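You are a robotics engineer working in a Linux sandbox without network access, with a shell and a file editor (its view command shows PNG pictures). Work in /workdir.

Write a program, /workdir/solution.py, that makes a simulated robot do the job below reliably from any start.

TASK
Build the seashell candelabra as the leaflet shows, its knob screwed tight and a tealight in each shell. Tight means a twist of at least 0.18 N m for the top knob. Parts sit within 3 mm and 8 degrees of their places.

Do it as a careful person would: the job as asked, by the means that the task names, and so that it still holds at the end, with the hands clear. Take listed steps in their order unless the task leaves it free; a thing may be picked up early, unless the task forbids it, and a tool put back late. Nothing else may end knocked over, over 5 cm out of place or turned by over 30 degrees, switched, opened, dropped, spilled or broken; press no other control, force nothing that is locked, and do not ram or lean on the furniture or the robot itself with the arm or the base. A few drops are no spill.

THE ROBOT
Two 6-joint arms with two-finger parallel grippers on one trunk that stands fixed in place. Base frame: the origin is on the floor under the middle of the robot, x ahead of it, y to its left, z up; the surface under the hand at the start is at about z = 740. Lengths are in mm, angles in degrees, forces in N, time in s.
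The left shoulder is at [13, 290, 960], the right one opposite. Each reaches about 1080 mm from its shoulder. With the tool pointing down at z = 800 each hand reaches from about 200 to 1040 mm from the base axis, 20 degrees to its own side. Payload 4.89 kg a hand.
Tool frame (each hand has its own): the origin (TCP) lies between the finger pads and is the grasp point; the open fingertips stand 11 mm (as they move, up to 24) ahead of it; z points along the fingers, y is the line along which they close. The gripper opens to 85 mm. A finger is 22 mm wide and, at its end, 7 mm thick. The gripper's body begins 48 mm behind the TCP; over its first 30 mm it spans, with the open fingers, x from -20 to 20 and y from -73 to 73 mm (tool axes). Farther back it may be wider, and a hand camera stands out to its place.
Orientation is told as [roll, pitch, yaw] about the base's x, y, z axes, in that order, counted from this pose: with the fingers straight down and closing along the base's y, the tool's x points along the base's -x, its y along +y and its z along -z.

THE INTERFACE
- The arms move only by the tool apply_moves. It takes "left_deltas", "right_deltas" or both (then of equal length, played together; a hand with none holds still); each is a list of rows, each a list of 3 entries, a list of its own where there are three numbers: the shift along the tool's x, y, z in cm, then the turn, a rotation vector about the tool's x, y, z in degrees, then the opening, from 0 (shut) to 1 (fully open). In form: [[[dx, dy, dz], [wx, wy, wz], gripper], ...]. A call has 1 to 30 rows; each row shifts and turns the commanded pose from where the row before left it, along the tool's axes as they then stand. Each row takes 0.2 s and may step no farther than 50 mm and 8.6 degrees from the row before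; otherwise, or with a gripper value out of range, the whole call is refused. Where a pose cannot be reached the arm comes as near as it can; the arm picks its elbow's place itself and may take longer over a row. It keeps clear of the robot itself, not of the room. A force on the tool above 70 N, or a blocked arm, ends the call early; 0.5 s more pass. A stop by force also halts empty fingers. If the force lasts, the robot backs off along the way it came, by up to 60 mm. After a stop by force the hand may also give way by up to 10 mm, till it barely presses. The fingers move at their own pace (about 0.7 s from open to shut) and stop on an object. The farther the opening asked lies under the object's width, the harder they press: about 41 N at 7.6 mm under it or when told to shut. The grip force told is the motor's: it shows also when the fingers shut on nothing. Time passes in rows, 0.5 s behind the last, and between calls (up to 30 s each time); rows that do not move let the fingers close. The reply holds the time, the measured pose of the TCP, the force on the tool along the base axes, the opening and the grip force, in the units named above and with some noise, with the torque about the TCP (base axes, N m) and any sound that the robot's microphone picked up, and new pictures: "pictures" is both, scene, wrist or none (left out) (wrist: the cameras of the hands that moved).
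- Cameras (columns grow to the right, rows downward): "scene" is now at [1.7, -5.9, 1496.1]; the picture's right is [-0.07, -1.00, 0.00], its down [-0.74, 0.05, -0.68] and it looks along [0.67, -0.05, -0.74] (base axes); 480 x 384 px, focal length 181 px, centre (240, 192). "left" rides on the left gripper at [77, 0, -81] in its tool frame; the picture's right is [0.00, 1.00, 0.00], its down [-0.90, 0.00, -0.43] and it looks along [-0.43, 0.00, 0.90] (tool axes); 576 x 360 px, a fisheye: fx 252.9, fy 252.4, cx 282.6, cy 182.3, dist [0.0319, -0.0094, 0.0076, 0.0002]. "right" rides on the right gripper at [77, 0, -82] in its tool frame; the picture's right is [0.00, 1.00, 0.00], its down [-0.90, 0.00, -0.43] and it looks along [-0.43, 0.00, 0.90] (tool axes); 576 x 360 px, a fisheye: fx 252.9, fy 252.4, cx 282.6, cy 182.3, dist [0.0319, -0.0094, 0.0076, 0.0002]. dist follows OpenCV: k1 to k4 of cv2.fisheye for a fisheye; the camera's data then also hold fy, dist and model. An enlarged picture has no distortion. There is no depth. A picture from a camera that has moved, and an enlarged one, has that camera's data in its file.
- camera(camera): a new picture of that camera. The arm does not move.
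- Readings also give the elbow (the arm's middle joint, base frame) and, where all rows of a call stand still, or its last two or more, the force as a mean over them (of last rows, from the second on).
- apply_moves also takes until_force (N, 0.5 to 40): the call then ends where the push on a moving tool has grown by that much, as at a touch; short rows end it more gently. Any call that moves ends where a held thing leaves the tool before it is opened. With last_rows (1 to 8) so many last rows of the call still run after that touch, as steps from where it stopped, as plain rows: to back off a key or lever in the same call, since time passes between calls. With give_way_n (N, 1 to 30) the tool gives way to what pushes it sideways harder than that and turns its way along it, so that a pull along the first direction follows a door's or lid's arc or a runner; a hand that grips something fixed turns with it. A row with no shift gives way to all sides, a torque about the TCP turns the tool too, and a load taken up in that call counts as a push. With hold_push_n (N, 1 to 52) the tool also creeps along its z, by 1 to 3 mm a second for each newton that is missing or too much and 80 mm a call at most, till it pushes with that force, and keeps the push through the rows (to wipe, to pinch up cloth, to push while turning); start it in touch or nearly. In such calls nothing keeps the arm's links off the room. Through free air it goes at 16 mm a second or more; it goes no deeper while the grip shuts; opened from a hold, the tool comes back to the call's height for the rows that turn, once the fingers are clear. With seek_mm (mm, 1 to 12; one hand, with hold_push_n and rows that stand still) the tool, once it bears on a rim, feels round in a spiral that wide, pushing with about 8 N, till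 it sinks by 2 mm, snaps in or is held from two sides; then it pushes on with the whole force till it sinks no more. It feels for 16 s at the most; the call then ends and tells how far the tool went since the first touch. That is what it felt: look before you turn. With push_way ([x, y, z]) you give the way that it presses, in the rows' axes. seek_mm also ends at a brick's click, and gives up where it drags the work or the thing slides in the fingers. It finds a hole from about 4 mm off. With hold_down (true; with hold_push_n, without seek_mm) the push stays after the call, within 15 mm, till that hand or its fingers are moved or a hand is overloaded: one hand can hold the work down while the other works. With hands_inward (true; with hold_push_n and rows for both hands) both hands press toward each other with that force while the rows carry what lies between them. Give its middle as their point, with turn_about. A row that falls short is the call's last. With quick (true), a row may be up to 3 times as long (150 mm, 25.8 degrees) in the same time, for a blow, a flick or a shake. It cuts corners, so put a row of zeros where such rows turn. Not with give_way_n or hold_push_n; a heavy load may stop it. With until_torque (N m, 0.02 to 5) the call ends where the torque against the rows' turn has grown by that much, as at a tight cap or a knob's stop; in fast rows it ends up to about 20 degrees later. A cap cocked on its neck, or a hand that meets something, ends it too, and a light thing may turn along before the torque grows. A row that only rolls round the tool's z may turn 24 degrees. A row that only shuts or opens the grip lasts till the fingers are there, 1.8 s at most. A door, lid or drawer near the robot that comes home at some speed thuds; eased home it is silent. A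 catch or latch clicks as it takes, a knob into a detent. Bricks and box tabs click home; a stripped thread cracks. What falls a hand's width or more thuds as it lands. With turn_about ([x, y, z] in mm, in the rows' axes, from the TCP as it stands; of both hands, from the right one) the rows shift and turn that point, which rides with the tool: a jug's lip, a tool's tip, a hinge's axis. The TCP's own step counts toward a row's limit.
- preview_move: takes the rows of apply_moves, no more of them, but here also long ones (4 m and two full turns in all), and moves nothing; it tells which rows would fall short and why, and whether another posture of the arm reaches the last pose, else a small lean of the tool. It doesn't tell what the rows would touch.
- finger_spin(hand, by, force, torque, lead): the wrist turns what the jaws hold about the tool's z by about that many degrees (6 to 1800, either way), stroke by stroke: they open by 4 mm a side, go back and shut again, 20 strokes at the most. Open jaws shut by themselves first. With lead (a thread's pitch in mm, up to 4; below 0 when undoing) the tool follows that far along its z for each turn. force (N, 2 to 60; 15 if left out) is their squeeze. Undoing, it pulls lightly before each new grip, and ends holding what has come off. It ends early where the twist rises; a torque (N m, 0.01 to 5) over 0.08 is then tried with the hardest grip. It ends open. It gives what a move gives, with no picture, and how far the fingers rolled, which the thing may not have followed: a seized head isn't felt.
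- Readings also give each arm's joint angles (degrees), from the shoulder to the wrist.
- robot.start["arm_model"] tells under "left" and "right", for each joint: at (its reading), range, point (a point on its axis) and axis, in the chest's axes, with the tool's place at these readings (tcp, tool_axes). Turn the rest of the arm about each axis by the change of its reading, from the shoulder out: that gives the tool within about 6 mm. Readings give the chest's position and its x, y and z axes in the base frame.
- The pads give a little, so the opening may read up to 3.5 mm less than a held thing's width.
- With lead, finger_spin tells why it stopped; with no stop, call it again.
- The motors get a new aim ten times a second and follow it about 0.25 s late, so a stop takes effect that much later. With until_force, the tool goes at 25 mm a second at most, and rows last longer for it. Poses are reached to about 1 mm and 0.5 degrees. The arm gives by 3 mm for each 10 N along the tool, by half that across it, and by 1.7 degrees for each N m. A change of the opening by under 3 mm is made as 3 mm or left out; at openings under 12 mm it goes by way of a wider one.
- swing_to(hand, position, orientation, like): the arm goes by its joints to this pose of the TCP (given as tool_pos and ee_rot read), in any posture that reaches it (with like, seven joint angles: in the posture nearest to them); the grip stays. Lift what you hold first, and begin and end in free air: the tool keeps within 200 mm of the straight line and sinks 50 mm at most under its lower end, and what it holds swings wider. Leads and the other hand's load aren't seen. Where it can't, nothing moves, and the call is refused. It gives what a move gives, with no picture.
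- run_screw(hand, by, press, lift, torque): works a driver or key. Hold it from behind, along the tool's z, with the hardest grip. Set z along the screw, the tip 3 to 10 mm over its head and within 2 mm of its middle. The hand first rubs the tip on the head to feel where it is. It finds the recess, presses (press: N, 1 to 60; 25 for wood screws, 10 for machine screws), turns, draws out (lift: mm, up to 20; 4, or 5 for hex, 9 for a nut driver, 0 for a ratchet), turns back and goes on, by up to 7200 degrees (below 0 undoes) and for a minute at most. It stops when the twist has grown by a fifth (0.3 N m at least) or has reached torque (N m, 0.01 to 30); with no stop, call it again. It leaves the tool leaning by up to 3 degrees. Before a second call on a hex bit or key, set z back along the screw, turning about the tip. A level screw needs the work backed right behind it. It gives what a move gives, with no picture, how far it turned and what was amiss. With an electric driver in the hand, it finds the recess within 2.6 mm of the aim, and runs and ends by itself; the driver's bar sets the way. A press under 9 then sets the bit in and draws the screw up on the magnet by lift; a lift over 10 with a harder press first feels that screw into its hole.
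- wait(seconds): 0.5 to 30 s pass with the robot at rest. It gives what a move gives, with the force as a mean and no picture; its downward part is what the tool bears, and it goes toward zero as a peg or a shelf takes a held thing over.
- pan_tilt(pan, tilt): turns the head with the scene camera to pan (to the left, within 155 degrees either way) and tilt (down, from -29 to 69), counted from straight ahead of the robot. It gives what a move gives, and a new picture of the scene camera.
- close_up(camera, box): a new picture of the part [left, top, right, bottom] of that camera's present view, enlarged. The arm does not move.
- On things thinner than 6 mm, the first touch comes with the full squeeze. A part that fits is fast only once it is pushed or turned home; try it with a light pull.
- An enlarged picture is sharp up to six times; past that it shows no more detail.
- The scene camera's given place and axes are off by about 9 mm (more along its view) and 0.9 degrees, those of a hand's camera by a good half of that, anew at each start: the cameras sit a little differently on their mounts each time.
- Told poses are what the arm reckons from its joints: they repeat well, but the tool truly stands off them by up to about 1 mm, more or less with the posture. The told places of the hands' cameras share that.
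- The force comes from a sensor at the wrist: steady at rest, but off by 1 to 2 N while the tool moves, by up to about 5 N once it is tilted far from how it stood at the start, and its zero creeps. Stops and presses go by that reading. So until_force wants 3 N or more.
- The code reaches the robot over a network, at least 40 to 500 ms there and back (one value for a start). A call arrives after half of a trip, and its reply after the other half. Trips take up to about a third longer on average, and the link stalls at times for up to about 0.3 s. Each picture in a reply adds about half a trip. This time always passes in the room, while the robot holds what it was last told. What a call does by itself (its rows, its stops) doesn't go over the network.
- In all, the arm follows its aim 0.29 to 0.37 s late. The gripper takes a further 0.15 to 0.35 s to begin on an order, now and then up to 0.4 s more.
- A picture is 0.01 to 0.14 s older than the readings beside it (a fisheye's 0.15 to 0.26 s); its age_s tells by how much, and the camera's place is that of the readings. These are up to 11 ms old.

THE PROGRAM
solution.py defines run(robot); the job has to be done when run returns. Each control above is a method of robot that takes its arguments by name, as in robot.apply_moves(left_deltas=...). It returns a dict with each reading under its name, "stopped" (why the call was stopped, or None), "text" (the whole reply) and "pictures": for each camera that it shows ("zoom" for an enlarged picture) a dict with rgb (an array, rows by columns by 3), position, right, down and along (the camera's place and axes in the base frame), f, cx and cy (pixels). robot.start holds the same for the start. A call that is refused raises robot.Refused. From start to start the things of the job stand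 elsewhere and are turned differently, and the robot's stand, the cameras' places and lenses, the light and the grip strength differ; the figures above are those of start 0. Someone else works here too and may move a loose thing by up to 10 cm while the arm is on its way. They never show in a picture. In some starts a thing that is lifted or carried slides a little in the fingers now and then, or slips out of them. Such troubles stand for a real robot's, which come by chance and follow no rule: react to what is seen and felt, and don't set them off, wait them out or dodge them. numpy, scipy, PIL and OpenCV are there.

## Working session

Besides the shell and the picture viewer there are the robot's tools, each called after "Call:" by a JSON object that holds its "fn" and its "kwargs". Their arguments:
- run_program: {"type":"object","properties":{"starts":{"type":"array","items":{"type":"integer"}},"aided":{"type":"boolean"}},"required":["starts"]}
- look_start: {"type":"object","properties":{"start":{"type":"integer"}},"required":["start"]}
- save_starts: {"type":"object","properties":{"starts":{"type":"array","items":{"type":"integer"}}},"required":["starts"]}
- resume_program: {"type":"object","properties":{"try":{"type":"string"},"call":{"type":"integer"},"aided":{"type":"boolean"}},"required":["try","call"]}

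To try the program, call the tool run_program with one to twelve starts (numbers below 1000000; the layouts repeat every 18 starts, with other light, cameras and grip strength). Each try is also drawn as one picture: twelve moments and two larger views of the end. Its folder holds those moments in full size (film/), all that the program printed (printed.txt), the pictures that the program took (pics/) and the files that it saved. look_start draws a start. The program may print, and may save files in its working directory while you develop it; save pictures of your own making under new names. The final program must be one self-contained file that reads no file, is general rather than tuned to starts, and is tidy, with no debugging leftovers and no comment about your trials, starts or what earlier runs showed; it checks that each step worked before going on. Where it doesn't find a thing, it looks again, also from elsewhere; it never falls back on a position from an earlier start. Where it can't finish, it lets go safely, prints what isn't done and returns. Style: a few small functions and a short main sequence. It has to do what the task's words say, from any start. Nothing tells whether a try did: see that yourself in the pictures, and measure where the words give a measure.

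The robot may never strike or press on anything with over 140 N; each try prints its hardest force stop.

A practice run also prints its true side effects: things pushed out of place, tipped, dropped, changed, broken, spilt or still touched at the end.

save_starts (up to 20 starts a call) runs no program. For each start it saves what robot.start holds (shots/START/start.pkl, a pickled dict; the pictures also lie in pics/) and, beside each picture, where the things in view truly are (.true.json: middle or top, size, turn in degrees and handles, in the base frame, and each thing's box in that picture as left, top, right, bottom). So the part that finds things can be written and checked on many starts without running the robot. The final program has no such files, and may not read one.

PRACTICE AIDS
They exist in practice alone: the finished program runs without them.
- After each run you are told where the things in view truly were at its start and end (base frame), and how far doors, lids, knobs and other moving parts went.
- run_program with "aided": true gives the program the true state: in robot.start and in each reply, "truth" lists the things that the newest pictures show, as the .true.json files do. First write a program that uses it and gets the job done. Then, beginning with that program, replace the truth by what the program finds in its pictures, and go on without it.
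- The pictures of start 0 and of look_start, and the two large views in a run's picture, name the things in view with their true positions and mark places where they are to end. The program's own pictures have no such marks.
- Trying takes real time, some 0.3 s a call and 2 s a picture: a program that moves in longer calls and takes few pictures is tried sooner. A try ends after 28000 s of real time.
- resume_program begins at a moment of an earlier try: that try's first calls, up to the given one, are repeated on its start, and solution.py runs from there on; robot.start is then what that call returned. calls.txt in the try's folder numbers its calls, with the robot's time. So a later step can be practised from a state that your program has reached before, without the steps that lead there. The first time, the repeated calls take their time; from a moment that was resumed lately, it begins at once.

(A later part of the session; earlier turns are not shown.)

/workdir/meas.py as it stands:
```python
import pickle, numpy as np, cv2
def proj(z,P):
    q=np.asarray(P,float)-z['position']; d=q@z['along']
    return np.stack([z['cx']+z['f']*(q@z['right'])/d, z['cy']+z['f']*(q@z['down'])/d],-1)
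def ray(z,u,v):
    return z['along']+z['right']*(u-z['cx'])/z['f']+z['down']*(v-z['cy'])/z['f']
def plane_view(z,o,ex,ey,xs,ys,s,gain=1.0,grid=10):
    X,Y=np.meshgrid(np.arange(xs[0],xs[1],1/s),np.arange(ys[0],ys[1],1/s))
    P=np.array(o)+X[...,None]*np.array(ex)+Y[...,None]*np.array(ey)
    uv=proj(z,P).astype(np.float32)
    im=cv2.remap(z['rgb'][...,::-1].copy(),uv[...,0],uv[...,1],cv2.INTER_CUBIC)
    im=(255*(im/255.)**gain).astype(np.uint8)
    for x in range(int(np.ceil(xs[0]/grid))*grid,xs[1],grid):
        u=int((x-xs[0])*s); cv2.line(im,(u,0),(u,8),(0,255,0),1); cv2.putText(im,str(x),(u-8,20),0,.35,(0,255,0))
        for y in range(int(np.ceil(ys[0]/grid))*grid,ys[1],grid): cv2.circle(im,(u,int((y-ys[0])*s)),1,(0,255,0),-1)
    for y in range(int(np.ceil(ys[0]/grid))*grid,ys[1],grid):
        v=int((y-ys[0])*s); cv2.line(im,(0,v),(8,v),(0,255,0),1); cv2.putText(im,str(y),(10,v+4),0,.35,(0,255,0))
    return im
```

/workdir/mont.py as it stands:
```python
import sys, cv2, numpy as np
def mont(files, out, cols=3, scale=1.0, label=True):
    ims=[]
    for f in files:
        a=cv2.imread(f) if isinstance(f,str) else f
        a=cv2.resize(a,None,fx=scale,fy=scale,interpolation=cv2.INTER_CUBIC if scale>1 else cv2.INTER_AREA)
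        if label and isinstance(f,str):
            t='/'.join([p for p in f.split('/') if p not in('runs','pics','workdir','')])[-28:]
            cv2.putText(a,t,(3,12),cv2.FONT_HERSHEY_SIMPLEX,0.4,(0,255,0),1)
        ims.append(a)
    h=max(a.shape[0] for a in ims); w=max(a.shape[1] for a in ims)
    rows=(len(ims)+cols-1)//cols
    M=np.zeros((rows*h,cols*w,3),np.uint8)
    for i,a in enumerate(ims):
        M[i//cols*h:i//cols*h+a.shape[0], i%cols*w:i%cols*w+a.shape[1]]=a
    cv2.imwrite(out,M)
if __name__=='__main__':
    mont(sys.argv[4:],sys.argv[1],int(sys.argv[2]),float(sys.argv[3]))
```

```bash
cd /workdir && cat src/h_*.py; cat tmp/x_drop.py; cat devlog.py; cat t_lib.py; cat tmp/r.py
```

```text
# ---------------------------------------------------------------- taking parts up and setting them down

LOOK_RISE = 70
KNOB_TORQUE = 0.26
TURNING_TILT = 40


def look_rise(step):
    return step.drop + (15 if step.support is None else 60)


def in_frame(kind, T, margin):
    """Points round a part, for a picture of it."""
    return np.vstack(carry(T, kind.cloud) + around(margin, margin)[:, None])


def resting_place(bench, part, *groups):
    """A free frame on the table that a grip out of each group can reach, and that grip of the first group."""
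    spaces, spots = bench.spaces(part.T), grid(np.arange(420, 821, 40), np.arange(-400, 401, 40), [TABLE])
    spots = spots[bench.on_table(spots, 90)]
    free = cdist(spots[:, :2], bench.points(part.T)[:, :2]).min(axis=1) - norm(part.kind.cloud[:, :2]).max()
    worth = np.minimum(free, 60) - norm(spots - [600, np.clip(part.T[1, 3], -150, 150), TABLE]) / 10
    for spot in [spots[k] for k in np.argsort(-worth) if free[k] > 20][:20]:
        options = []
        for T in [frame(spot, yaw) for yaw in range(0, 360, 30)]:
            best = [min(((g.cost + strain(spaces[g.hand], T @ g.tool, g.hold.width, LOOK_RISE), g) for g in group[:8]),
                        key=first) for group in groups]
            options.append((sum(cost for cost, _ in best), T, best[0][1]))
        cost, T, grip = min(options, key=first)
        if cost < np.inf:
            return T, grip
    raise Trouble(f"there is no free place to set the {part.kind.name} down")


def turning_grips(bench, kind):
    """The grips from which the wrist can give a fallen part a quarter turn toward upright."""
    return [Grip(0, hand, hold, TURNING_TILT, grip_frame(kind, hold, TURNING_TILT))
            for hand in bench.hands for hold in kind.holds[:1]]


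def choose(bench, step):
    """A loose part for this step, a grip for it and, if what follows needs another grip, where to set it down first."""
    seats = grips(bench.spaces(), step.kind, bench.seat(step), look_rise(step), *[(0,)] * (step.kind is KNOBS))
    seats, options = [grip for grip in seats if grip.hold.cost < 50], []
    for part in bench.loose:
        if part.kind.upright is step.kind:
            picks = grips(bench.spaces(part.T), part.kind, part.T, LOOK_RISE)
            places = seats if part.kind is step.kind else turning_grips(bench, part.kind)
            options += [(*best_pair(part.kind, picks, places), part, picks, places)] * bool(picks and places)
    if not seats:
        raise Trouble("its seat is out of reach")
    if not options:
        bench.misread += [part for part in bench.loose if part.kind.upright is step.kind]
        raise Trouble(f"no {step.kind.name} can be reached")
    _, grip, part, picks, places = min(options, key=first)
    if grip:
        return part, grip, None
    return (part, *resting_place(bench, part, picks, places)[::-1])


def examine(bench, hand, part, turns=None):
    """Has a close look at a loose part, which may point either way unless `turns` are given; returns it as it lies."""
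    falls, fits = bench.falls(part.kind.upright), []
    reach = 20 if falls else 12
    view = hand.look(in_frame(part.kind, part.T, reach + 6)).behind(bench.cover(part.T))
    for kind in [part.kind.upright] + falls:
        near = np.arange(-10, 11, 2) if kind.long else np.arange(-88, 89, 8)
        for choice in [turns] if turns and kind is part.kind else [near, near + 180]:
            fits.append((*locate(view, kind, part.T, reach, choice), kind))
    score, T, kind = max(fits, key=lambda fit: fit[0] - doubt(view, fit[2], fit[1]))
    if score < FAIR_MATCH:
        bench.misread.append(part)
        raise Trouble("it does not lie where it was seen")
    seen = Part(kind, T)
    bench.loose = [seen if other is part else other for other in bench.loose]
    return seen


def find_hinge(bench, shell):
    """A shell's rim fits at every rib when seen aslant, so the way it points is told from above."""
    hand = bench.overlook(carry(shell.T, 15 * UP), 180)
    if hand is None:
        bench.misread.append(shell)
        raise Trouble("it lies out of reach")
    examine(bench, hand, shell, range(0, 360, 4))


def approach(bench, step):
    """Brings a hand over a part for this step, and measures where it lies. Returns as `choose` does."""
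    bench.scout(step.kind)
    for _ in range(4):
        for part in bench.loose:
            if part.kind is step.kind and part.kind in SHELLS:
                find_hinge(bench, part)
        part, grip, spot = choose(bench, step)
        grip.hand.asked = grip.hold.width + JAW_PLAY
        bench.move(grip.hand, shifted(part.T @ grip.tool, LOOK_RISE * UP))
        seen = examine(bench, grip.hand, part, range(-10, 11, 2) if part.kind in SHELLS else None)
        same = seen.kind is part.kind and norm((seen.T - part.T)[:3, 3]) < 7 and abs(yaw_of(inv(part.T) @ seen.T)) < 8
        if same and strain(bench.spaces(seen.T)[grip.hand], seen.T @ grip.tool, grip.hold.width, LOOK_RISE) < np.inf:
            return seen, grip, spot
    raise Trouble("it looks different each time")


def take(bench, part, grip):
    """Comes down on a part from above, grips it and lifts it."""
    hand, tool = grip.hand, part.T @ grip.tool
    hand.go(shifted(tool, 35 * UP), until_force=8)
    hand.go(tool, step=4, until_force=6)
    hand.jaws(part.kind.squeeze)
    hand.grip = grip
    if not hand.holds():
        hand.jaws(grip.hold.width + JAW_PLAY)
        raise Trouble("the fingers did not close on it")
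    off = (inv(hand.pose) @ part.T - inv(grip.tool))[:3, 3]
    hand.load = Part(part.kind, shifted(inv(grip.tool), off * [1, 0, 1]))
    bench.loose = [other for other in bench.loose if other is not part]
    hand.rise()


def ease_down(hand, level, catches=()):
    """Lowers the load till it bears, giving way to pushes from the side; returns its height over `level`.

    It goes slowly near that level and through `catches`, the spans of height in which it may meet an edge.
    """
    zero, push, touched = hand.force, np.zeros(3), False
    for _ in range(40):
        height, side = (hand.pose @ hand.load.T)[2, 3] - level, norm(push[:2])
        bears = push[2] > 11 and side < 1.5 or push[2] > 15 or height < 2 and (touched or push[2] > 4) and side < 3
        if bears or height < -3:
            break
        give = push * [1, 1, 0] / side * min(0.15 + 0.13 * side, 1) if side > 1 else np.zeros(3)
        if touched or push[2] > 2.5:
            touched = hand.shift(give - (0 if push[2] > 8 and side >= 1.5 else 1.2) * UP)
        else:
            low, top = max(span for span in ((-4, 3), *catches) if span[0] < height - 0.9)
            down, step = (height - top, 5) if height > top + 2 else (height - low, 1.2)
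            if side > 1:
                hand.shift(give)
            touched = hand.shift(-down * UP, step, until_force=4 if step < 2 else 6)
        if not hand.holds():
            raise Trouble("it slipped out of the fingers")
        push = hand.force - zero
    return (hand.pose @ hand.load.T)[2, 3] - level


def let_go(hand):
    hand.jaws(hand.grip.hold.width + JAW_PLAY)
    hand.load = None
    hand.rise()


def lay_down(bench, hand, T):
    kind = hand.load.kind
    bench.move(hand, shifted(T @ inv(hand.load.T), LOOK_RISE * UP))
    ease_down(hand, TABLE)
    let_go(hand)
    bench.loose.append(Part(kind, T))


def put_away(bench, hand):
    grip = hand.grip._replace(tool=inv(hand.load.T))
    lay_down(bench, hand, resting_place(bench, Part(hand.load.kind, hand.pose @ hand.load.T), [grip])[0])


def turn_over(bench, hand):
    """Sets a fallen part down a quarter turn nearer to upright."""
    kind, T = hand.load
    hand.load = Part(kind.righted, T @ frame(yaw=hand.grip.hold.yaw) @ kind.lie @ inv(kind.righted.lie))
    put_away(bench, hand)
    if kind.upright in SHELLS:
        bench.loose.pop()
        bench.survey()


def fetch(bench, step):
    """Returns a hand that holds this step's part upright, in a grip that reaches the seat."""
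    for _ in range(7):
        part, grip, spot = approach(bench, step)
        take(bench, part, grip)
        if spot is not None:
            lay_down(bench, grip.hand, spot)
        elif part.kind is not step.kind:
            turn_over(bench, grip.hand)
        else:
            return grip.hand
    raise Trouble("no grip suits both the part and its seat")


# ---------------------------------------------------------------- building

def seated_tool(bench, hand, step):
    """The easiest frame of the tool that puts its load on the step's seat."""
    space, turns = bench.spaces()[hand], range(0, 360, 15 if step.kind.round else 360)
    tools = [bench.seat(step) @ frame(yaw=yaw) @ inv(hand.load.T) for yaw in turns]
    costs = [strain(space, tool, hand.grip.hold.width, look_rise(step)) for tool in tools]
    if min(costs) == np.inf:
        raise Trouble("its seat is out of reach in this grip")
    return tools[np.argmin(costs)]


def take_aim(bench, hand, step):
    """Holds the load over its seat and measures both; returns the tool's frame with the load seated."""
    tool = seated_tool(bench, hand, step)
    turn = yaw_of(inv(bench.seat(step)) @ tool @ hand.load.T) if step.kind.round else 0
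    bench.move(hand, shifted(tool, look_rise(step) * UP))
    kind, T = (POST, bench.base) if step.support is None else bench.parts()[len(bench.loose) + step.support]
    mark = PEGS if kind is ARMS else kind
    view = hand.look(np.vstack([in_frame(mark, T, 8), in_frame(step.kind, hand.pose @ hand.load.T, 8)]))
    score, held = locate_load(view.behind(bench.cover()), hand.load)
    if score < 0.3:
        raise Trouble("it has shifted too far in the fingers")
    hand.load = Part(step.kind, held)
    view = view.behind(bench.cover(T) + step.kind.shape.at(hand.pose @ hand.load.T))
    score, seen = locate_base(view, BASE, T, 9) if kind is POST else locate(view, mark, T, 9)
    if score < FAIR_MATCH:
        raise Trouble(f"the {kind.name} is not where it was")
    if kind is POST:
        off = seen[:3, 3] - T[:3, 3]
        blend = frame(T[:3, 3] + off / 3, yaw_of(T) + wrap(yaw_of(seen) - yaw_of(T)) / 3)
        bench.base = seen if norm(off) > 2 else blend
    else:
        bench.built[step.support] = Part(kind, inv(bench.base) @ seen)
    return bench.seat(step) @ frame(yaw=turn) @ inv(hand.load.T)


def set_on(bench, hand, step):
    """Slides the load down into its seat; the knob only as far as the tip of the screw."""
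    stop = 6 if step.kind is KNOBS else 0
    for offset in ((0, 0), (0, 0), (2, 0), (-2, 0), (0, 2), (0, -2)):
        tool = shifted(take_aim(bench, hand, step), [*offset, 0])
        hand.go(shifted(tool, (step.drop + 9) * UP))
        hand.go(shifted(tool, (step.drop + 5) * UP))
        catches = [(max(step.drop - stop - 22, -4), step.drop - stop + 5)]
        if abs(ease_down(hand, bench.seat(step)[2, 3] + stop, catches)) < 2.5:
            return
        hand.rise()
    raise Trouble("it does not go into its seat")


def screw_down(bench, hand):
    """Turns the knob till the wrist feels that it is tight; a cocked one would bind within the first turns."""
    rolled, tight = 0, False
    while not tight and rolled < 6000:
        reply = bench.robot.finger_spin(hand=hand.side, by=1800, force=15, torque=KNOB_TORQUE, lead=1)
        tight = "torque asked for" in str(hand.read(reply))
        rolled += max(reply["fingers rolled"], 200)
    let_go(hand)
    if not tight or rolled < 1400:
        raise Trouble("it did not come tight on its seat")


def seated(bench, hand, step):
    """Looks whether the step's part sits in its place; arms sag until the knob clamps them."""
    seat, hub = bench.seat(step), frame([-HALF_ARM, 0, 7])
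    view = hand.look(in_frame(step.kind, seat, 12)).behind(bench.cover())
    for sag in (3, 8) if step.kind is ARMS else (0,):
        expected = seat @ hub @ frame(pitch=sag) @ inv(hub)
        score, T = locate(view, step.kind, expected, 8)
        if score > FAIR_MATCH and norm(T[:3, 3] - expected[:3, 3]) < 5:
            return True
    return False


def fit_part(bench, step):
    hand = fetch(bench, step)
    set_on(bench, hand, step)
    if step.kind is KNOBS:
        screw_down(bench, hand)
    else:
        let_go(hand)
    if not seated(bench, hand, step):
        bench.dropped.append(step.kind)
        raise Trouble("it does not sit in its place")


def fit_again(bench, step):
    """After a mishap, looks at everything afresh; a part that slipped may have fallen into its place."""
    empty_hands(bench)
    take_stock(bench)
    if step.kind in bench.wanted() and step.kind is not KNOBS:
        hand = bench.overlook(carry(bench.seat(step), 15 * UP), 200, slant=30)
        if hand and seated(bench, hand, step):
            return
    fit_part(bench, step)


def empty_hands(bench):
    """Sets down what the hands still hold, and parks them."""
    for hand in bench.hands:
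        if hand.load and not hand.holds():
            bench.dropped.append(hand.load.kind.upright)
            hand.load = None
        hand.rise()
        if hand.load:
            put_away(bench, hand)
    bench.park()


def knob_grips(bench, base):
    """The upright grips that could turn the knob if the base stood at this frame."""
    knob = next(step for step in STEPS if step.kind is KNOBS)
    return grips(bench.spaces(bench.base), KNOBS, base @ knob.seat, look_rise(knob) + 10, (0,))


def draw_base_nearer(bench):
    """Sets the bare base, by its post, just so much nearer that a hand can turn the knob on it."""
    options = [(np.inf, None)]
    for length, way in grid([42, 80, 120], range(120, 241, 30)):
        T = shifted(bench.base, length * heading(way))
        if not overlap(carry(T, around(81, 6)), bench.points(bench.base)):
            options += [(length + grip.cost, length * heading(way)) for grip in knob_grips(bench, T)[:1]]
    by, holds = min(options, key=first)[1], grips(bench.spaces(bench.base), POST, bench.base, 50)
    if by is None or not holds:
        raise Trouble("the base stands too far off")
    hand, hand.grip = holds[0].hand, holds[0]
    hand.asked = hand.grip.hold.width + JAW_PLAY
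    bench.move(hand, shifted(bench.base @ hand.grip.tool, 50 * UP))
    hand.go(bench.base @ hand.grip.tool, step=4, until_force=6)
    hand.jaws(0)
    for leg in (8 * UP, by, -8 * UP):
        if not hand.holds() or hand.shift(leg, step=5):
            break
    let_go(hand)
    bench.find_base()
    if not knob_grips(bench, bench.base):
        raise Trouble("the base did not come along")


def take_stock(bench):
    bench.find_base()
    bench.survey()
    if not bench.built and not knob_grips(bench, bench.base):
        draw_base_nearer(bench)


def persist(bench, what, action, *args, again=None):
    """Does an action and, where that fails, does it again a few times."""
    for attempt in [action] + 14 * [again or action]:
        try:
            return attempt(bench, *args)
        except (Trouble, bench.robot.Refused) as trouble:
            print(f"{what}: {trouble}")
    raise Trouble(f"{what} failed")


def run(robot):
    bench = Bench(robot)
    try:
        persist(bench, "measuring the cameras", Bench.calibrate)
        persist(bench, "finding the parts", take_stock)
        for step in STEPS:
            persist(bench, f"fitting the {step.kind.name}", fit_part, step, again=fit_again)
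            bench.built.append(Part(step.kind, inv(bench.base) @ bench.seat(step)))
        print("The candelabra is built.")
    except Trouble as trouble:
        print(f"{trouble}. Not fitted: {', '.join(step.kind.name for step in STEPS[len(bench.built):])}.")
    try:
        persist(bench, "clearing the hands", empty_hands)
    except Trouble as trouble:
        print(f"{trouble}.")

# ---- experiment: let parts fall on their way
_seton = set_on
def set_on(bench, hand, step):
    rng = DEV.setdefault('rng', np.random.default_rng(int(abs(bench.robot.start['left_tool_pos'][0] * 10 + hand.f * 100))))
    n = DEV.setdefault('drops', {}); k = len(bench.built); big = step.kind is ARMS or step.kind in SHELLS
    if n.get(k, 0) < 1 + big and rng.random() < (0.6 if big else 0.15):
        n[k] = n.get(k, 0) + 1
        yaw, tilt = tool_angles(hand.pose); space = bench.spaces()[hand]
        way = bench.base[:3, 3] - hand.pose[:3, 3]; way[2] = 0
        for _ in range(30):
            t = tilt + rng.choice([-1, 1]) * rng.uniform(30, 85)
            T = tool_frame(hand.pose[:3, 3] + rng.uniform(40, 110) * UP + way / norm(way) * np.clip(norm(way) - 220, 0, 80), yaw, t)
            if abs(t) < 70 and arm_posture(hand.sign, T).slack > 0 and space.gaps(T, 85).min() > 15: break
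        else: return _seton(bench, hand, step)
        bench.move(hand, T); say('DROP', kname(step.kind), 'from', T[:3, 3], 'turned', round(t - tilt)); hand.jaws(hand.grip.hold.width + 12)
        raise Trouble('dropped for the test')
    return _seton(bench, hand, step)
_survey2 = Bench.survey
def survey2(s):
    _survey2(s)
    if s.dropped:
        mine = [(kname(p.kind), *p.T[:2, 3].round().astype(int).tolist()) for p in s.loose if p.kind.upright is s.dropped[-1]]
        s.robot.camera(camera='scene')
        say('  have', mine, 'truth', [(*map(int, t['centre']), t['tilt']) for t in DEV['truth'] if s.dropped[-1].name.split()[-1] in t['name'] and (t['tilt'] > 5 or t['centre'][2] < 790)])
Bench.survey = survey2
_pr = print
def print(*a):
    if 'dropped for' in a[0]: return
    if 'built' in a[0] or 'Not fitted' in a[0]: _pr(*a)
    else: say('##', *a)


# ---- dev logging
import pickle, time, traceback
np.set_printoptions(precision=1, suppress=True, linewidth=200)
DEV = dict(truth=[], recs=[], t0=time.time(), sim=0, bench=None)
_print, LOG = print, open('log.txt', 'w')
def say(*a): _print(f"[{DEV['sim']:4.0f}|{time.time()-DEV['t0']:4.0f}]", *a, flush=True, file=LOG)
def print(*a): say('##', *a); _print(str(*a)[:110])
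class Spy:
    def __init__(s, robot): s.r = robot; s.start = robot.start; s.Refused = robot.Refused
    def __getattr__(s, name):
        f = getattr(s.r, name)
        def call(**kw):
            r = f(**kw)
            if r.get('pictures'): DEV['truth'] = r.get('truth') or []; DEV['pic'] = list(r['pictures'].values())[0]
            DEV['sim'] = r.get('time_s', DEV['sim'])
            if r.get('stopped') or name == 'finger_spin': 'as much as was asked' in str(r.get('stopped')) or say('   !', name, r.get('stopped'), r.get('fingers rolled', ''))
            return r
        return call
def near_truth(name, T):
    ts = [t for t in DEV['truth'] if name.split()[-1] in t['name']]
    if not ts: return ''
    c = carry(T, [2.3 if 'shell' in name else 0, 0, 0])
    t = min(ts, key=lambda t: norm(np.array([*t['centre'][:2], t['foot_top_z'][0]]) - c))
    return f"| err {c - [*t['centre'][:2], t['foot_top_z'][0]]} yaw {wrap(yaw_of(T) - t['yaw'], 90 if name == 'base' else 360):.0f} tilt {t['tilt']}"
def kname(k): return k.name if k.upright is k else f'{k.name}{k.upright.falls.index(k) + 1 if k in k.upright.falls else 9}'
def record(tag, view, **kw):
    b = DEV['bench']; pk = lambda p: p and (kname(p.kind), p.T)
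    DEV['recs'].append(dict(tag=tag, pic=DEV['pic'], pose=view.pose, tool=getattr(view, 'tool', None), truth=DEV['truth'], base=b.base, leaflet=b.leaflet, table=b.table,
        loose=[pk(p) for p in b.loose], built=[pk(p) for p in b.built], hands=[dict(pose=h.pose, opening=h.opening, load=pk(h.load), mount=h.mount) for h in b.hands], **kw))
def wrapfn(name, after):
    f = globals()[name]
    def g(*a, **k):
        r = f(*a, **k); after(r, *a, **k); return r
    globals()[name] = g
def _locate(r, view, kind, T, reach, turns=None):
    say(f'  locate {kname(kind)} {r[0]:.2f} d', r[1][:3, 3] - T[:3, 3], f'{wrap(yaw_of(r[1]) - yaw_of(T)):.1f}', near_truth(kind.name, r[1]))
    record('locate', view, kind=kname(kind), T=T, result=r, reach=reach, turns=turns, ground=view.ground, peg=kind is PEGS)
def _base(r, view, shape, T, reach):
    say(f'  base {r[0]:.2f} d', r[1][:2, 3] - T[:2, 3], f'{wrap(yaw_of(r[1]) - yaw_of(T)):.1f}', near_truth('base', r[1])); record('base', view, T=T, result=r)
def _load(r, view, load):
    a, b, T = DEV['load']; D = T @ inv(load.T)
    say(f'  load {a:.2f}>{b:.2f}', 'SLID' * (r[1] is not load.T), 'd', view.tool[:3, :3] @ (T[:3, 3] - load.T[:3, 3]), f'pitch {np.degrees(np.arctan2(D[0, 2], D[0, 0])):.1f}', near_truth(load.kind.name, view.tool @ r[1])); record('load', view, result=(b, T))
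def _choose(r, bench, step):
    say(f'step {len(bench.built)} {kname(r[0].kind)} at', r[0].T[:2, 3], r[1].hand.side, tuple(r[1].hold[:2]), 'tilt', r[1].tilt, f'cost {r[1].cost:.1f}', '' if r[2] is None else f'restage {r[2][:2, 3]}')
wrapfn('locate', _locate); wrapfn('locate_base', _base); wrapfn('locate_load', _load); wrapfn('choose', _choose)
wrapfn('fit_mount', lambda r, views, m, b: say('mount', (inv(m) @ r[0])[:3, 3], near_truth('base', r[1])))
wrapfn('take', lambda r, bench, part, grip: say(f'  took, opening {grip.hand.opening} pinch {grip.hand.pinch}'))
_ease, _shift = ease_down, Hand.shift
def ease_down(hand, level, *a, **k):
    p0, f0, trace = hand.pose, hand.force, []
    def shift(s, by, *aa, **kk):
        r = _shift(s, by, *aa, **kk); F = s.force - f0
        trace.append(f"{(s.pose @ s.load.T)[2, 3] - level:.1f}" + (f"{F.round(0).astype(int).tolist()}".replace(' ', '') if norm(F) > 1.2 else '') + '!' * bool(r)); return r
    Hand.shift = shift
    try: return _ease(hand, level, *a, **k)
    finally: Hand.shift = _shift; say('  ease side', hand.pose[:2, 3] - p0[:2, 3], ' '.join(trace))
_spin = let_go
def let_go(hand):
    if hand.load and hand.load.kind is KNOBS: say('  knob at', (hand.pose @ hand.load.T)[2, 3] - TABLE)
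    _spin(hand)
wrapfn('seated', lambda r, *a: r or say('  NOT SEATED'))
_survey = Bench.survey
def survey(s):
    _survey(s); say('survey: missing', [k.name for k in s.wanted()])
Bench.survey = survey
_init = Bench.__init__
def init(s, robot): DEV['bench'] = s; _init(s, robot)
Bench.__init__ = init
_run = run
def run(robot):
    try: _run(Spy(robot)); say('END built', len(DEV['bench'].built))
    except Exception: traceback.print_exc(file=__import__('sys').stdout)
    pickle.dump(DEV['recs'], open('recs.pkl', 'wb'))
import pickle,sys,time,glob
DEV={}
for f in sorted(glob.glob('/workdir/src/[a-h]_*.py')): exec(compile(open(f).read(),f,'exec'))
from mont import mont
from meas import plane_view
np.set_printoptions(precision=2,suppress=True,linewidth=200)
N=frame([77,0,-81.3])@frame(pitch=-25.5)@frame(yaw=90)
def load(k): return pickle.load(open(glob.glob(f'/workdir/runs/00[89]_start{k}/log.pkl')[0],'rb'))
def mk(entry,mount=N,op=None):
    z,(p,R)=entry
    tool=frame(p); tool[:3,:3]=R
    v=View(z,tool@mount); v.tool=tool
    if op is not None:
        v.pads,rest=finger_shapes(op); v=v.behind([(tool,s) for s in rest])
    return v
def draw(view,shape,T,sp=1.5,g=0.6,im=None,col=(0,255,0)):
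    if im is None: im=(255*(view.rgb[...,::-1]/255.)**g).astype(np.uint8).copy()
    pts,px,n,_=view.edges(shape,T,sp)
    for p in px: cv2.circle(im,(int(p[0]*8),int(p[1]*8)),6,col,-1,cv2.LINE_AA,3)
    return im
def pv(v,*a,**k):
    z=dict(rgb=v.rgb,f=v.f,cx=v.centre[0],cy=v.centre[1],position=v.pose[:3,3],right=v.pose[:3,0],down=v.pose[:3,1],along=v.pose[:3,2])
    return plane_view(z,*a,**k)
KINDS={k.name:k for k in [BEADS,ARMS,KNOBS,TEALIGHTS,POST]+SHELLS}
KINDS.update({f'{k.name}{i+1}':f for k in list(KINDS.values()) for i,f in enumerate(k.falls)})
KINDS.update({k.name+'9':k.falls[0].righted for k in SHELLS})
def recs(run): return pickle.load(open(f'/workdir/runs/{run}/recs.pkl','rb'))
def rview(r):
    """view (fingers as cover), bench, hand dict"""
    b=Bench.__new__(Bench); b.base,b.leaflet,b.table=r['base'],r['leaflet'],r['table']
    b.loose=[Part(KINDS[n],T) for n,T in r['loose']]; b.built=[Part(KINDS[n],T) for n,T in r['built']]
    v=View(r['pic'],r['pose']); h=None
    if r['tool'] is not None:
        h=dict(min(r['hands'],key=lambda h:norm(h['pose'][:3,3]-r['tool'][:3,3])))
        pads,f=finger_shapes(h['opening']); v=v.behind([(r['tool'],s) for s in f]); v.tool,v.pads=r['tool'],pads
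        if h['load']: h['load']=Part(KINDS[h['load'][0]],h['load'][1])
    v.ground=r.get('ground',v.ground)
    return v,b,h
def rdraw(r,g=.6):
    v,b,h=rview(r); s,T=r['result']
    if r['tag']=='load': v=v.behind(b.cover()); im=draw(v,h['load'].kind.shape,v.tool@T,1,g,col=(0,0,255)); im=draw(v,h['load'].kind.shape,v.tool@h['load'].T,1,im=im)
    else:
        c=b.cover(b.base if r['tag']=='base' else r['T'])
        if h and h['load']: c+=h['load'].kind.shape.at(v.tool@h['load'].T)
        im=draw(v.behind(c),BASE if r['tag']=='base' else PEG if r.get('peg') else KINDS[r['kind']].shape,T,1.5,g)
    cv2.putText(im,f"{r['tag']} {r.get('kind','')} {s:.2f}",(4,20),0,.6,(0,0,255),2)
    return cv2.resize(im,(576,576)) if im.shape[0]!=576 else im
import sys; sys.path.insert(0,'/workdir')
from t_lib import *
R=recs(sys.argv[1])
if len(sys.argv)==2:
    print(' '.join(f"{i}:{r['tag']}/{r.get('kind','')[:3]}/{r['result'][0]:.2f}" for i,r in enumerate(R)))
else: mont([rdraw(R[int(i)]) for i in sys.argv[2:]],'/workdir/tmp/a.png',3,.85)
```

```bash
cd /workdir && for k in 400 401 402 404 406 409 410 412; do echo "== $k"; grep -n "DROP\|have \|##" runs/026_start$k/log.txt | cut -c1-230 | awk '{k=$0; sub(/^[0-9]+:\[[^]]*\]/,"",k); if(k!=p && k!=pp) print; pp=p; p=k}' | head -14; done
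```

```text
== 400
35:[ 226| 421] DROP arm from [400.8 -97.1 936.2] turned -63
38:[ 231| 538]   have [('arm', 581, 61), ('arm', 778, 329), ('arm', 404, -206)] truth [(402, -201, 755, 90), (582, 61, 751, 0), (778, 327, 751, 0)]
61:[ 293| 583] ## fitting the arm: the fingers did not close on it
64:[ 300| 727]   have [('arm', 581, 61), ('arm', 778, 329), ('arm', 404, -205)] truth [(403, -201, 755, 90), (582, 61, 751, 0), (778, 327, 751, 0)]
90:[ 368| 896]   have [('arm', 581, 61), ('arm', 778, 329), ('arm', 405, -207)] truth [(403, -200, 755, 90), (582, 61, 751, 0), (778, 327, 751, 0)]
116:[ 436|1069]   have [('arm', 581, 61), ('arm', 778, 329), ('arm', 406, -207)] truth [(404, -200, 755, 90), (582, 61, 751, 0), (778, 327, 751, 0)]
142:[ 505|1251]   have [('arm', 581, 61), ('arm', 778, 329), ('arm', 407, -207)] truth [(405, -200, 755, 90), (582, 61, 751, 0), (778, 327, 751, 0)]
168:[ 573|1397]   have [('arm', 581, 62), ('arm', 778, 329), ('arm', 407, -206)] truth [(405, -199, 755, 90), (582, 61, 751, 0), (778, 327, 751, 0)]
194:[ 641|1513]   have [('arm', 581, 61), ('arm', 778, 329), ('arm', 408, -206)] truth [(406, -199, 755, 90), (582, 61, 751, 0), (778, 327, 751, 0)]
220:[ 708|1652]   have [('arm', 581, 61), ('arm', 778, 329), ('arm', 408, -205)] truth [(406, -199, 755, 90), (582, 61, 751, 0), (778, 327, 751, 0)]
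246:[ 776|1773]   have [('arm', 581, 61), ('arm', 778, 329), ('arm', 409, -205)] truth [(407, -198, 755, 90), (582, 61, 751, 0), (778, 327, 751, 0)]
298:[ 912|2179]   have [('arm', 581, 61), ('arm', 778, 329), ('arm', 409, -204)] truth [(408, -197, 755, 90), (582, 61, 751, 0), (778, 327, 751, 0)]
324:[ 980|2340]   have [('arm', 581, 61), ('arm', 778, 329), ('arm', 411, -204)] truth [(409, -197, 755, 90), (582, 61, 751, 0), (778, 327, 751, 0)]
350:[1048|2510]   have [('arm', 581, 62), ('arm', 778, 329), ('arm', 412, -203)] truth [(410, -196, 755, 90), (582, 61, 751, 0), (778, 327, 751, 0)]
== 401
19:[ 149| 314] DROP arm from [671.8 177.7 930.1] turned 42
22:[ 154| 563]   have [('arm', 866, 407), ('arm', 1006, 227), ('arm', 810, 264), ('arm1', 933, 30)] truth [(795, 137, 765, 18), (811, 262, 751, 0), (869, 405, 751, 0), (1008, 225, 751, 0)]
70:[ 333| 775] DROP arm from [866.6 322.6 899.4] turned 51
73:[ 338| 887]   have [('arm', 1009, 226), ('arm', 956, 280), ('arm1', 933, 30)] truth [(795, 137, 765, 18), (960, 277, 751, 0), (1011, 224, 751, 0)]
100:[ 457|1021] ## fitting the arm: its seat is out of reach in this grip
104:[ 496|1160]   have [('arm', 582, -1), ('arm', 1009, 226), ('arm1', 933, 30)] truth [(795, 137, 765, 18), (583, 0, 751, 0), (1011, 224, 751, 0)]
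117:[ 552|1195] DROP arm from [616.1   4.1 931.7] turned -44
120:[ 557|1306]   have [('arm', 480, -77), ('arm', 1009, 226), ('arm1', 933, 30)] truth [(795, 137, 765, 18), (477, -75, 748, 175), (1011, 224, 751, 0)]
213:[ 930|1752] DROP arm from [640.6 132.4 919.3] turned -63
216:[ 936|1888]   have [('arm', 554, 52), ('arm1', 933, 30)] truth [(795, 137, 765, 18), (553, 54, 748, 175)]
266:[1080|2057] DROP arm from [615.7   5.9 879.4] turned -61
269:[1085|2194]   have [('arm', 535, -71), ('arm1', 933, 30)] truth [(795, 137, 765, 18), (532, -69, 748, 175)]
327:[1276|2414] DROP bead from [866.4 166.4 944.8] turned 48
330:[1282|2756]   have [('bead', 875, 170)] truth [(870, 168, 755, 90), (835, 29, 772, 0)]
== 402
51:[ 357| 550] DROP arm from [646.1 230.  889.7] turned -38
54:[ 362| 678]   have [('arm', 1042, 363), ('arm', 578, 207)] truth [(577, 207, 748, 175), (1042, 362, 751, 0)]
128:[ 617| 977] DROP arm from [975.4 306.9 890.8] turned 30
131:[ 624|1101]   have [('arm', 1017, 310)] truth [(1017, 309, 751, 0)]
153:[ 724|1191] ## fitting the knob: the left hand was stopped on its way up: stopped in row 5 (left hand): the held thing left the tool; the commanded pose is now the measured one
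156:[ 729|1256]   have [('knob', 954, 250)] truth []
181:[ 984|1707] DROP purple shell from [ 550.9 -224.   905. ] turned 58
184:[ 990|1762]   have [('purple shell', 482, -63)] truth [(495, -64, 750, 179), (803, -321, 750, 0), (642, -421, 750, 0), (837, -220, 750, 0)]
197:[1046|1815] ## fitting the purple shell: the fingers did not close on it
216:[1116|2022]   have [('purple shell', 481, -60)] truth [(495, -63, 750, 179), (803, -321, 750, 0), (642, -421, 750, 0), (837, -220, 750, 0)]
232:[1179|2148]   have [('purple shell', 482, -59)] truth [(495, -61, 750, 179), (803, -321, 750, 0), (642, -421, 750, 0), (837, -220, 750, 0)]
248:[1244|2256]   have [('purple shell', 483, -59)] truth [(495, -62, 750, 179), (803, -321, 750, 0), (642, -421, 750, 0), (837, -220, 750, 0)]
264:[1306|2365]   have [('purple shell', 483, -60)] truth [(495, -61, 750, 179), (803, -321, 750, 0), (642, -421, 750, 0), (837, -220, 750, 0)]
280:[1366|2467]   have [('purple shell', 481, -57)] truth [(495, -60, 750, 179), (803, -321, 750, 0), (642, -421, 750, 0), (837, -220, 750, 0)]
== 404
67:[ 457| 724] DROP arm from [734.4 177.  903.2] turned 31
70:[ 463| 834]   have [('arm', 729, 162)] truth [(729, 163, 751, 0)]
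83:[ 520| 870] DROP arm from [723.9 165.2 892.6] turned -38
86:[ 525| 966]   have [('arm', 672, 187)] truth [(671, 186, 748, 175)]
184:[1074|1939] DROP purple shell from [466.6 -48.  896.8] turned -64
187:[1080|2020]   have [('purple shell', 482, -71)] truth [(494, -71, 750, 179), (679, -203, 750, 0), (551, -183, 750, 0), (488, -272, 750, 0)]
191:[1105|2032] ## fitting the purple shell: it does not lie where it was seen
194:[1112|2108]   have [('purple shell1', 491, -73)] truth [(494, -71, 750, 179), (679, -203, 750, 0), (551, -183, 750, 0), (488, -272, 750, 0)]
200:[1151|2134] ## fitting the purple shell: the fingers did not close on it
203:[1157|2208]   have [('purple shell1', 492, -74)] truth [(495, -71, 750, 179), (679, -203, 750, 0), (551, -183, 750, 0), (488, -272, 750, 0)]
212:[1200|2287]   have [('purple shell1', 492, -74)] truth [(495, -72, 750, 179), (679, -203, 750, 0), (551, -183, 750, 0), (488, -272, 750, 0)]
221:[1242|2374]   have [('purple shell1', 492, -75)] truth [(495, -73, 750, 179), (679, -203, 750, 0), (551, -183, 750, 0), (488, -272, 750, 0)]
230:[1284|2446]   have [('purple shell1', 492, -75)] truth [(495, -72, 750, 179), (679, -203, 750, 0), (551, -183, 750, 0), (488, -272, 750, 0)]
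248:[1370|2618]   have [('purple shell1', 493, -74)] truth [(495, -72, 750, 179), (679, -203, 750, 0), (551, -183, 750, 0), (488, -272, 750, 0)]
== 406
11:[ 100| 273] DROP bead from [857.1 198.5 928.3] turned -35
14:[ 106| 335]   have [('bead', 1023, 224), ('bead', 847, 13), ('bead', 924, 357), ('bead', 891, 332)] truth [(848, 13, 750, 0), (923, 359, 750, 0), (1024, 225, 750, 0), (901, 339, 754, 90)]
62:[ 360| 581] DROP bead from [885.7 283.5 886.3] turned 35
65:[ 365| 716]   have [('bead', 953, 325), ('bead', 908, 340)] truth []
117:[ 618| 982] DROP arm from [813.  127.5 941.4] turned 33
120:[ 623|1102]   have [('arm', 859, 173)] truth [(858, 173, 751, 0)]
133:[ 679|1133] DROP arm from [828.  122.  936.3] turned 61
136:[ 684|1243]   have [('arm', 942, 170)] truth [(943, 170, 751, 0)]
137:[ 684|1244] ## fitting the arm: no arm can be reached
140:[ 684|1475]   have [('arm2', 934, 168)] truth [(943, 170, 751, 0)]
318:[1294|3977] ## fitting the arm failed. Not fitted: arm, knob, purple shell, orange shell, pink shell, white shell, tealight, tealight, tealight, tealight.
== 409
35:[ 254| 447] DROP arm from [646.9 136.  934.8] turned -38
38:[ 260| 559]   have [('arm', 881, 224), ('arm', 828, 351), ('arm', 743, 112)] truth [(735, 110, 755, 90), (827, 353, 751, 0), (881, 226, 751, 0)]
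51:[ 318| 594] DROP arm from [869.8 194.6 936.7] turned -53
54:[ 324| 736]   have [('arm', 828, 351), ('arm', 883, 71), ('arm', 743, 112)] truth [(735, 110, 755, 90), (827, 353, 751, 0), (865, 77, 764, 19)]
114:[ 534| 978] ## fitting the arm: the fingers did not close on it
117:[ 540|1113]   have [('arm', 882, 67), ('arm3', 737, 107)] truth [(734, 111, 755, 90), (865, 77, 764, 19)]
132:[ 600|1271]   have [('arm', 740, 110), ('arm', 882, 67)] truth [(734, 111, 755, 90), (865, 77, 764, 19)]
158:[ 674|1426]   have [('arm', 743, 112), ('arm', 882, 67)] truth [(733, 112, 755, 90), (865, 77, 764, 19)]
184:[ 749|1562]   have [('arm', 743, 112), ('arm', 882, 67)] truth [(733, 111, 755, 90), (865, 77, 764, 19)]
210:[ 825|1688]   have [('arm', 743, 113), ('arm', 882, 67)] truth [(733, 112, 755, 90), (865, 77, 764, 19)]
236:[ 896|1857]   have [('arm', 885, 71), ('arm', 741, 112)] truth [(732, 112, 755, 90), (865, 77, 764, 19)]
262:[ 971|2057]   have [('arm', 743, 113), ('arm', 884, 70)] truth [(732, 112, 755, 90), (865, 77, 764, 19)]
288:[1047|2236]   have [('arm', 743, 113), ('arm', 882, 67)] truth [(732, 112, 755, 90), (865, 77, 764, 19)]
340:[1197|2578]   have [('arm', 738, 112), ('arm', 882, 67)] truth [(731, 113, 755, 90), (865, 77, 764, 19)]
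== 410
35:[ 234| 422] DROP arm from [897.1 308.  942.2] turned 35
38:[ 240| 537]   have [('arm', 982, 292), ('arm', 710, 392), ('arm', 935, 488)] truth [(981, 293, 751, 0), (709, 393, 751, 0), (933, 489, 751, 0)]
51:[ 295| 570] DROP arm from [719.7 309.9 890.6] turned 32
54:[ 301| 957]   have [('arm', 982, 292), ('arm', 935, 487)] truth [(981, 293, 751, 0), (748, 349, 751, 0), (933, 489, 751, 0)]
91:[ 453|1119] DROP bead from [710.  221.5 879. ] turned -37
94:[ 459|1235]   have [('bead', 737, 234), ('bead', 675, 221)] truth [(737, 235, 750, 0), (669, 221, 755, 90), (784, -1, 772, 0)]
122:[ 565|1327] DROP arm from [753.8 265.1 883.6] turned -59
125:[ 570|1429]   have [('arm', 936, 488), ('arm', 771, 192)] truth [(785, 195, 748, 175), (933, 489, 751, 0)]
225:[ 880|1779] DROP arm from [900.9 409.2 882.8] turned -33
228:[ 886|1914]   have [('arm', 864, 396)] truth [(862, 397, 751, 0)]
252:[ 949|1972] DROP arm from [841.6 315.3 920.9] turned 62
255:[ 954|2099]   have [('arm', 900, 415)] truth [(895, 415, 748, 175)]
339:[1376|2756] ## fitting the purple shell: the right hand was stopped on its way up: stopped in row 7 (right hand): the held thing left the tool; the commanded pose is now the measured one
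342:[1382|2803]   have [] truth [(832, -104, 750, 179), (538, -20, 750, 0), (963, -314, 750, 0), (735, -337, 750, 0)]
== 412
18:[ 139| 323] ## fitting the arm: it does not lie where it was seen
25:[ 194| 407] DROP arm from [526.5 144.  896.2] turned -63
28:[ 199| 824]   have [('arm', 657, 151), ('arm', 491, 437), ('arm', 721, 304), ('arm3', 444, 96)] truth [(656, 150, 751, 0), (490, 435, 751, 0), (720, 303, 751, 0), (447, 94, 751, 0)]
41:[ 255| 859] DROP arm from [672.1 242.6 886.3] turned -34
44:[ 260|1247]   have [('arm', 491, 437), ('arm', 657, 151), ('arm3', 444, 96), ('arm4', 672, 211)] truth [(656, 150, 751, 0), (490, 435, 751, 0), (659, 201, 751, 172), (447, 94, 751, 0)]
168:[ 689|1759] DROP arm from [606.6 173.  901.2] turned -50
171:[ 694|2217]   have [('arm', 536, 98)] truth [(534, 92, 755, 90), (447, 94, 751, 0)]
186:[ 736|2241] ## fitting the arm: no arm can be reached
189:[ 745|2591]   have [('arm', 533, 98)] truth [(534, 92, 755, 90), (447, 94, 751, 0)]
215:[ 810|2646] ## fitting the arm: the fingers did not close on it
218:[ 816|2907]   have [('arm', 516, 97)] truth [(533, 92, 755, 90), (447, 94, 751, 0)]
222:[ 855|2912] ## fitting the arm: no arm can be reached
225:[ 859|3122]   have [('arm4', 533, 96)] truth [(533, 92, 755, 90), (447, 94, 751, 0)]
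232:[ 901|3280]   have [('arm4', 511, 95)] truth [(533, 92, 755, 90), (447, 94, 751, 0)]
```

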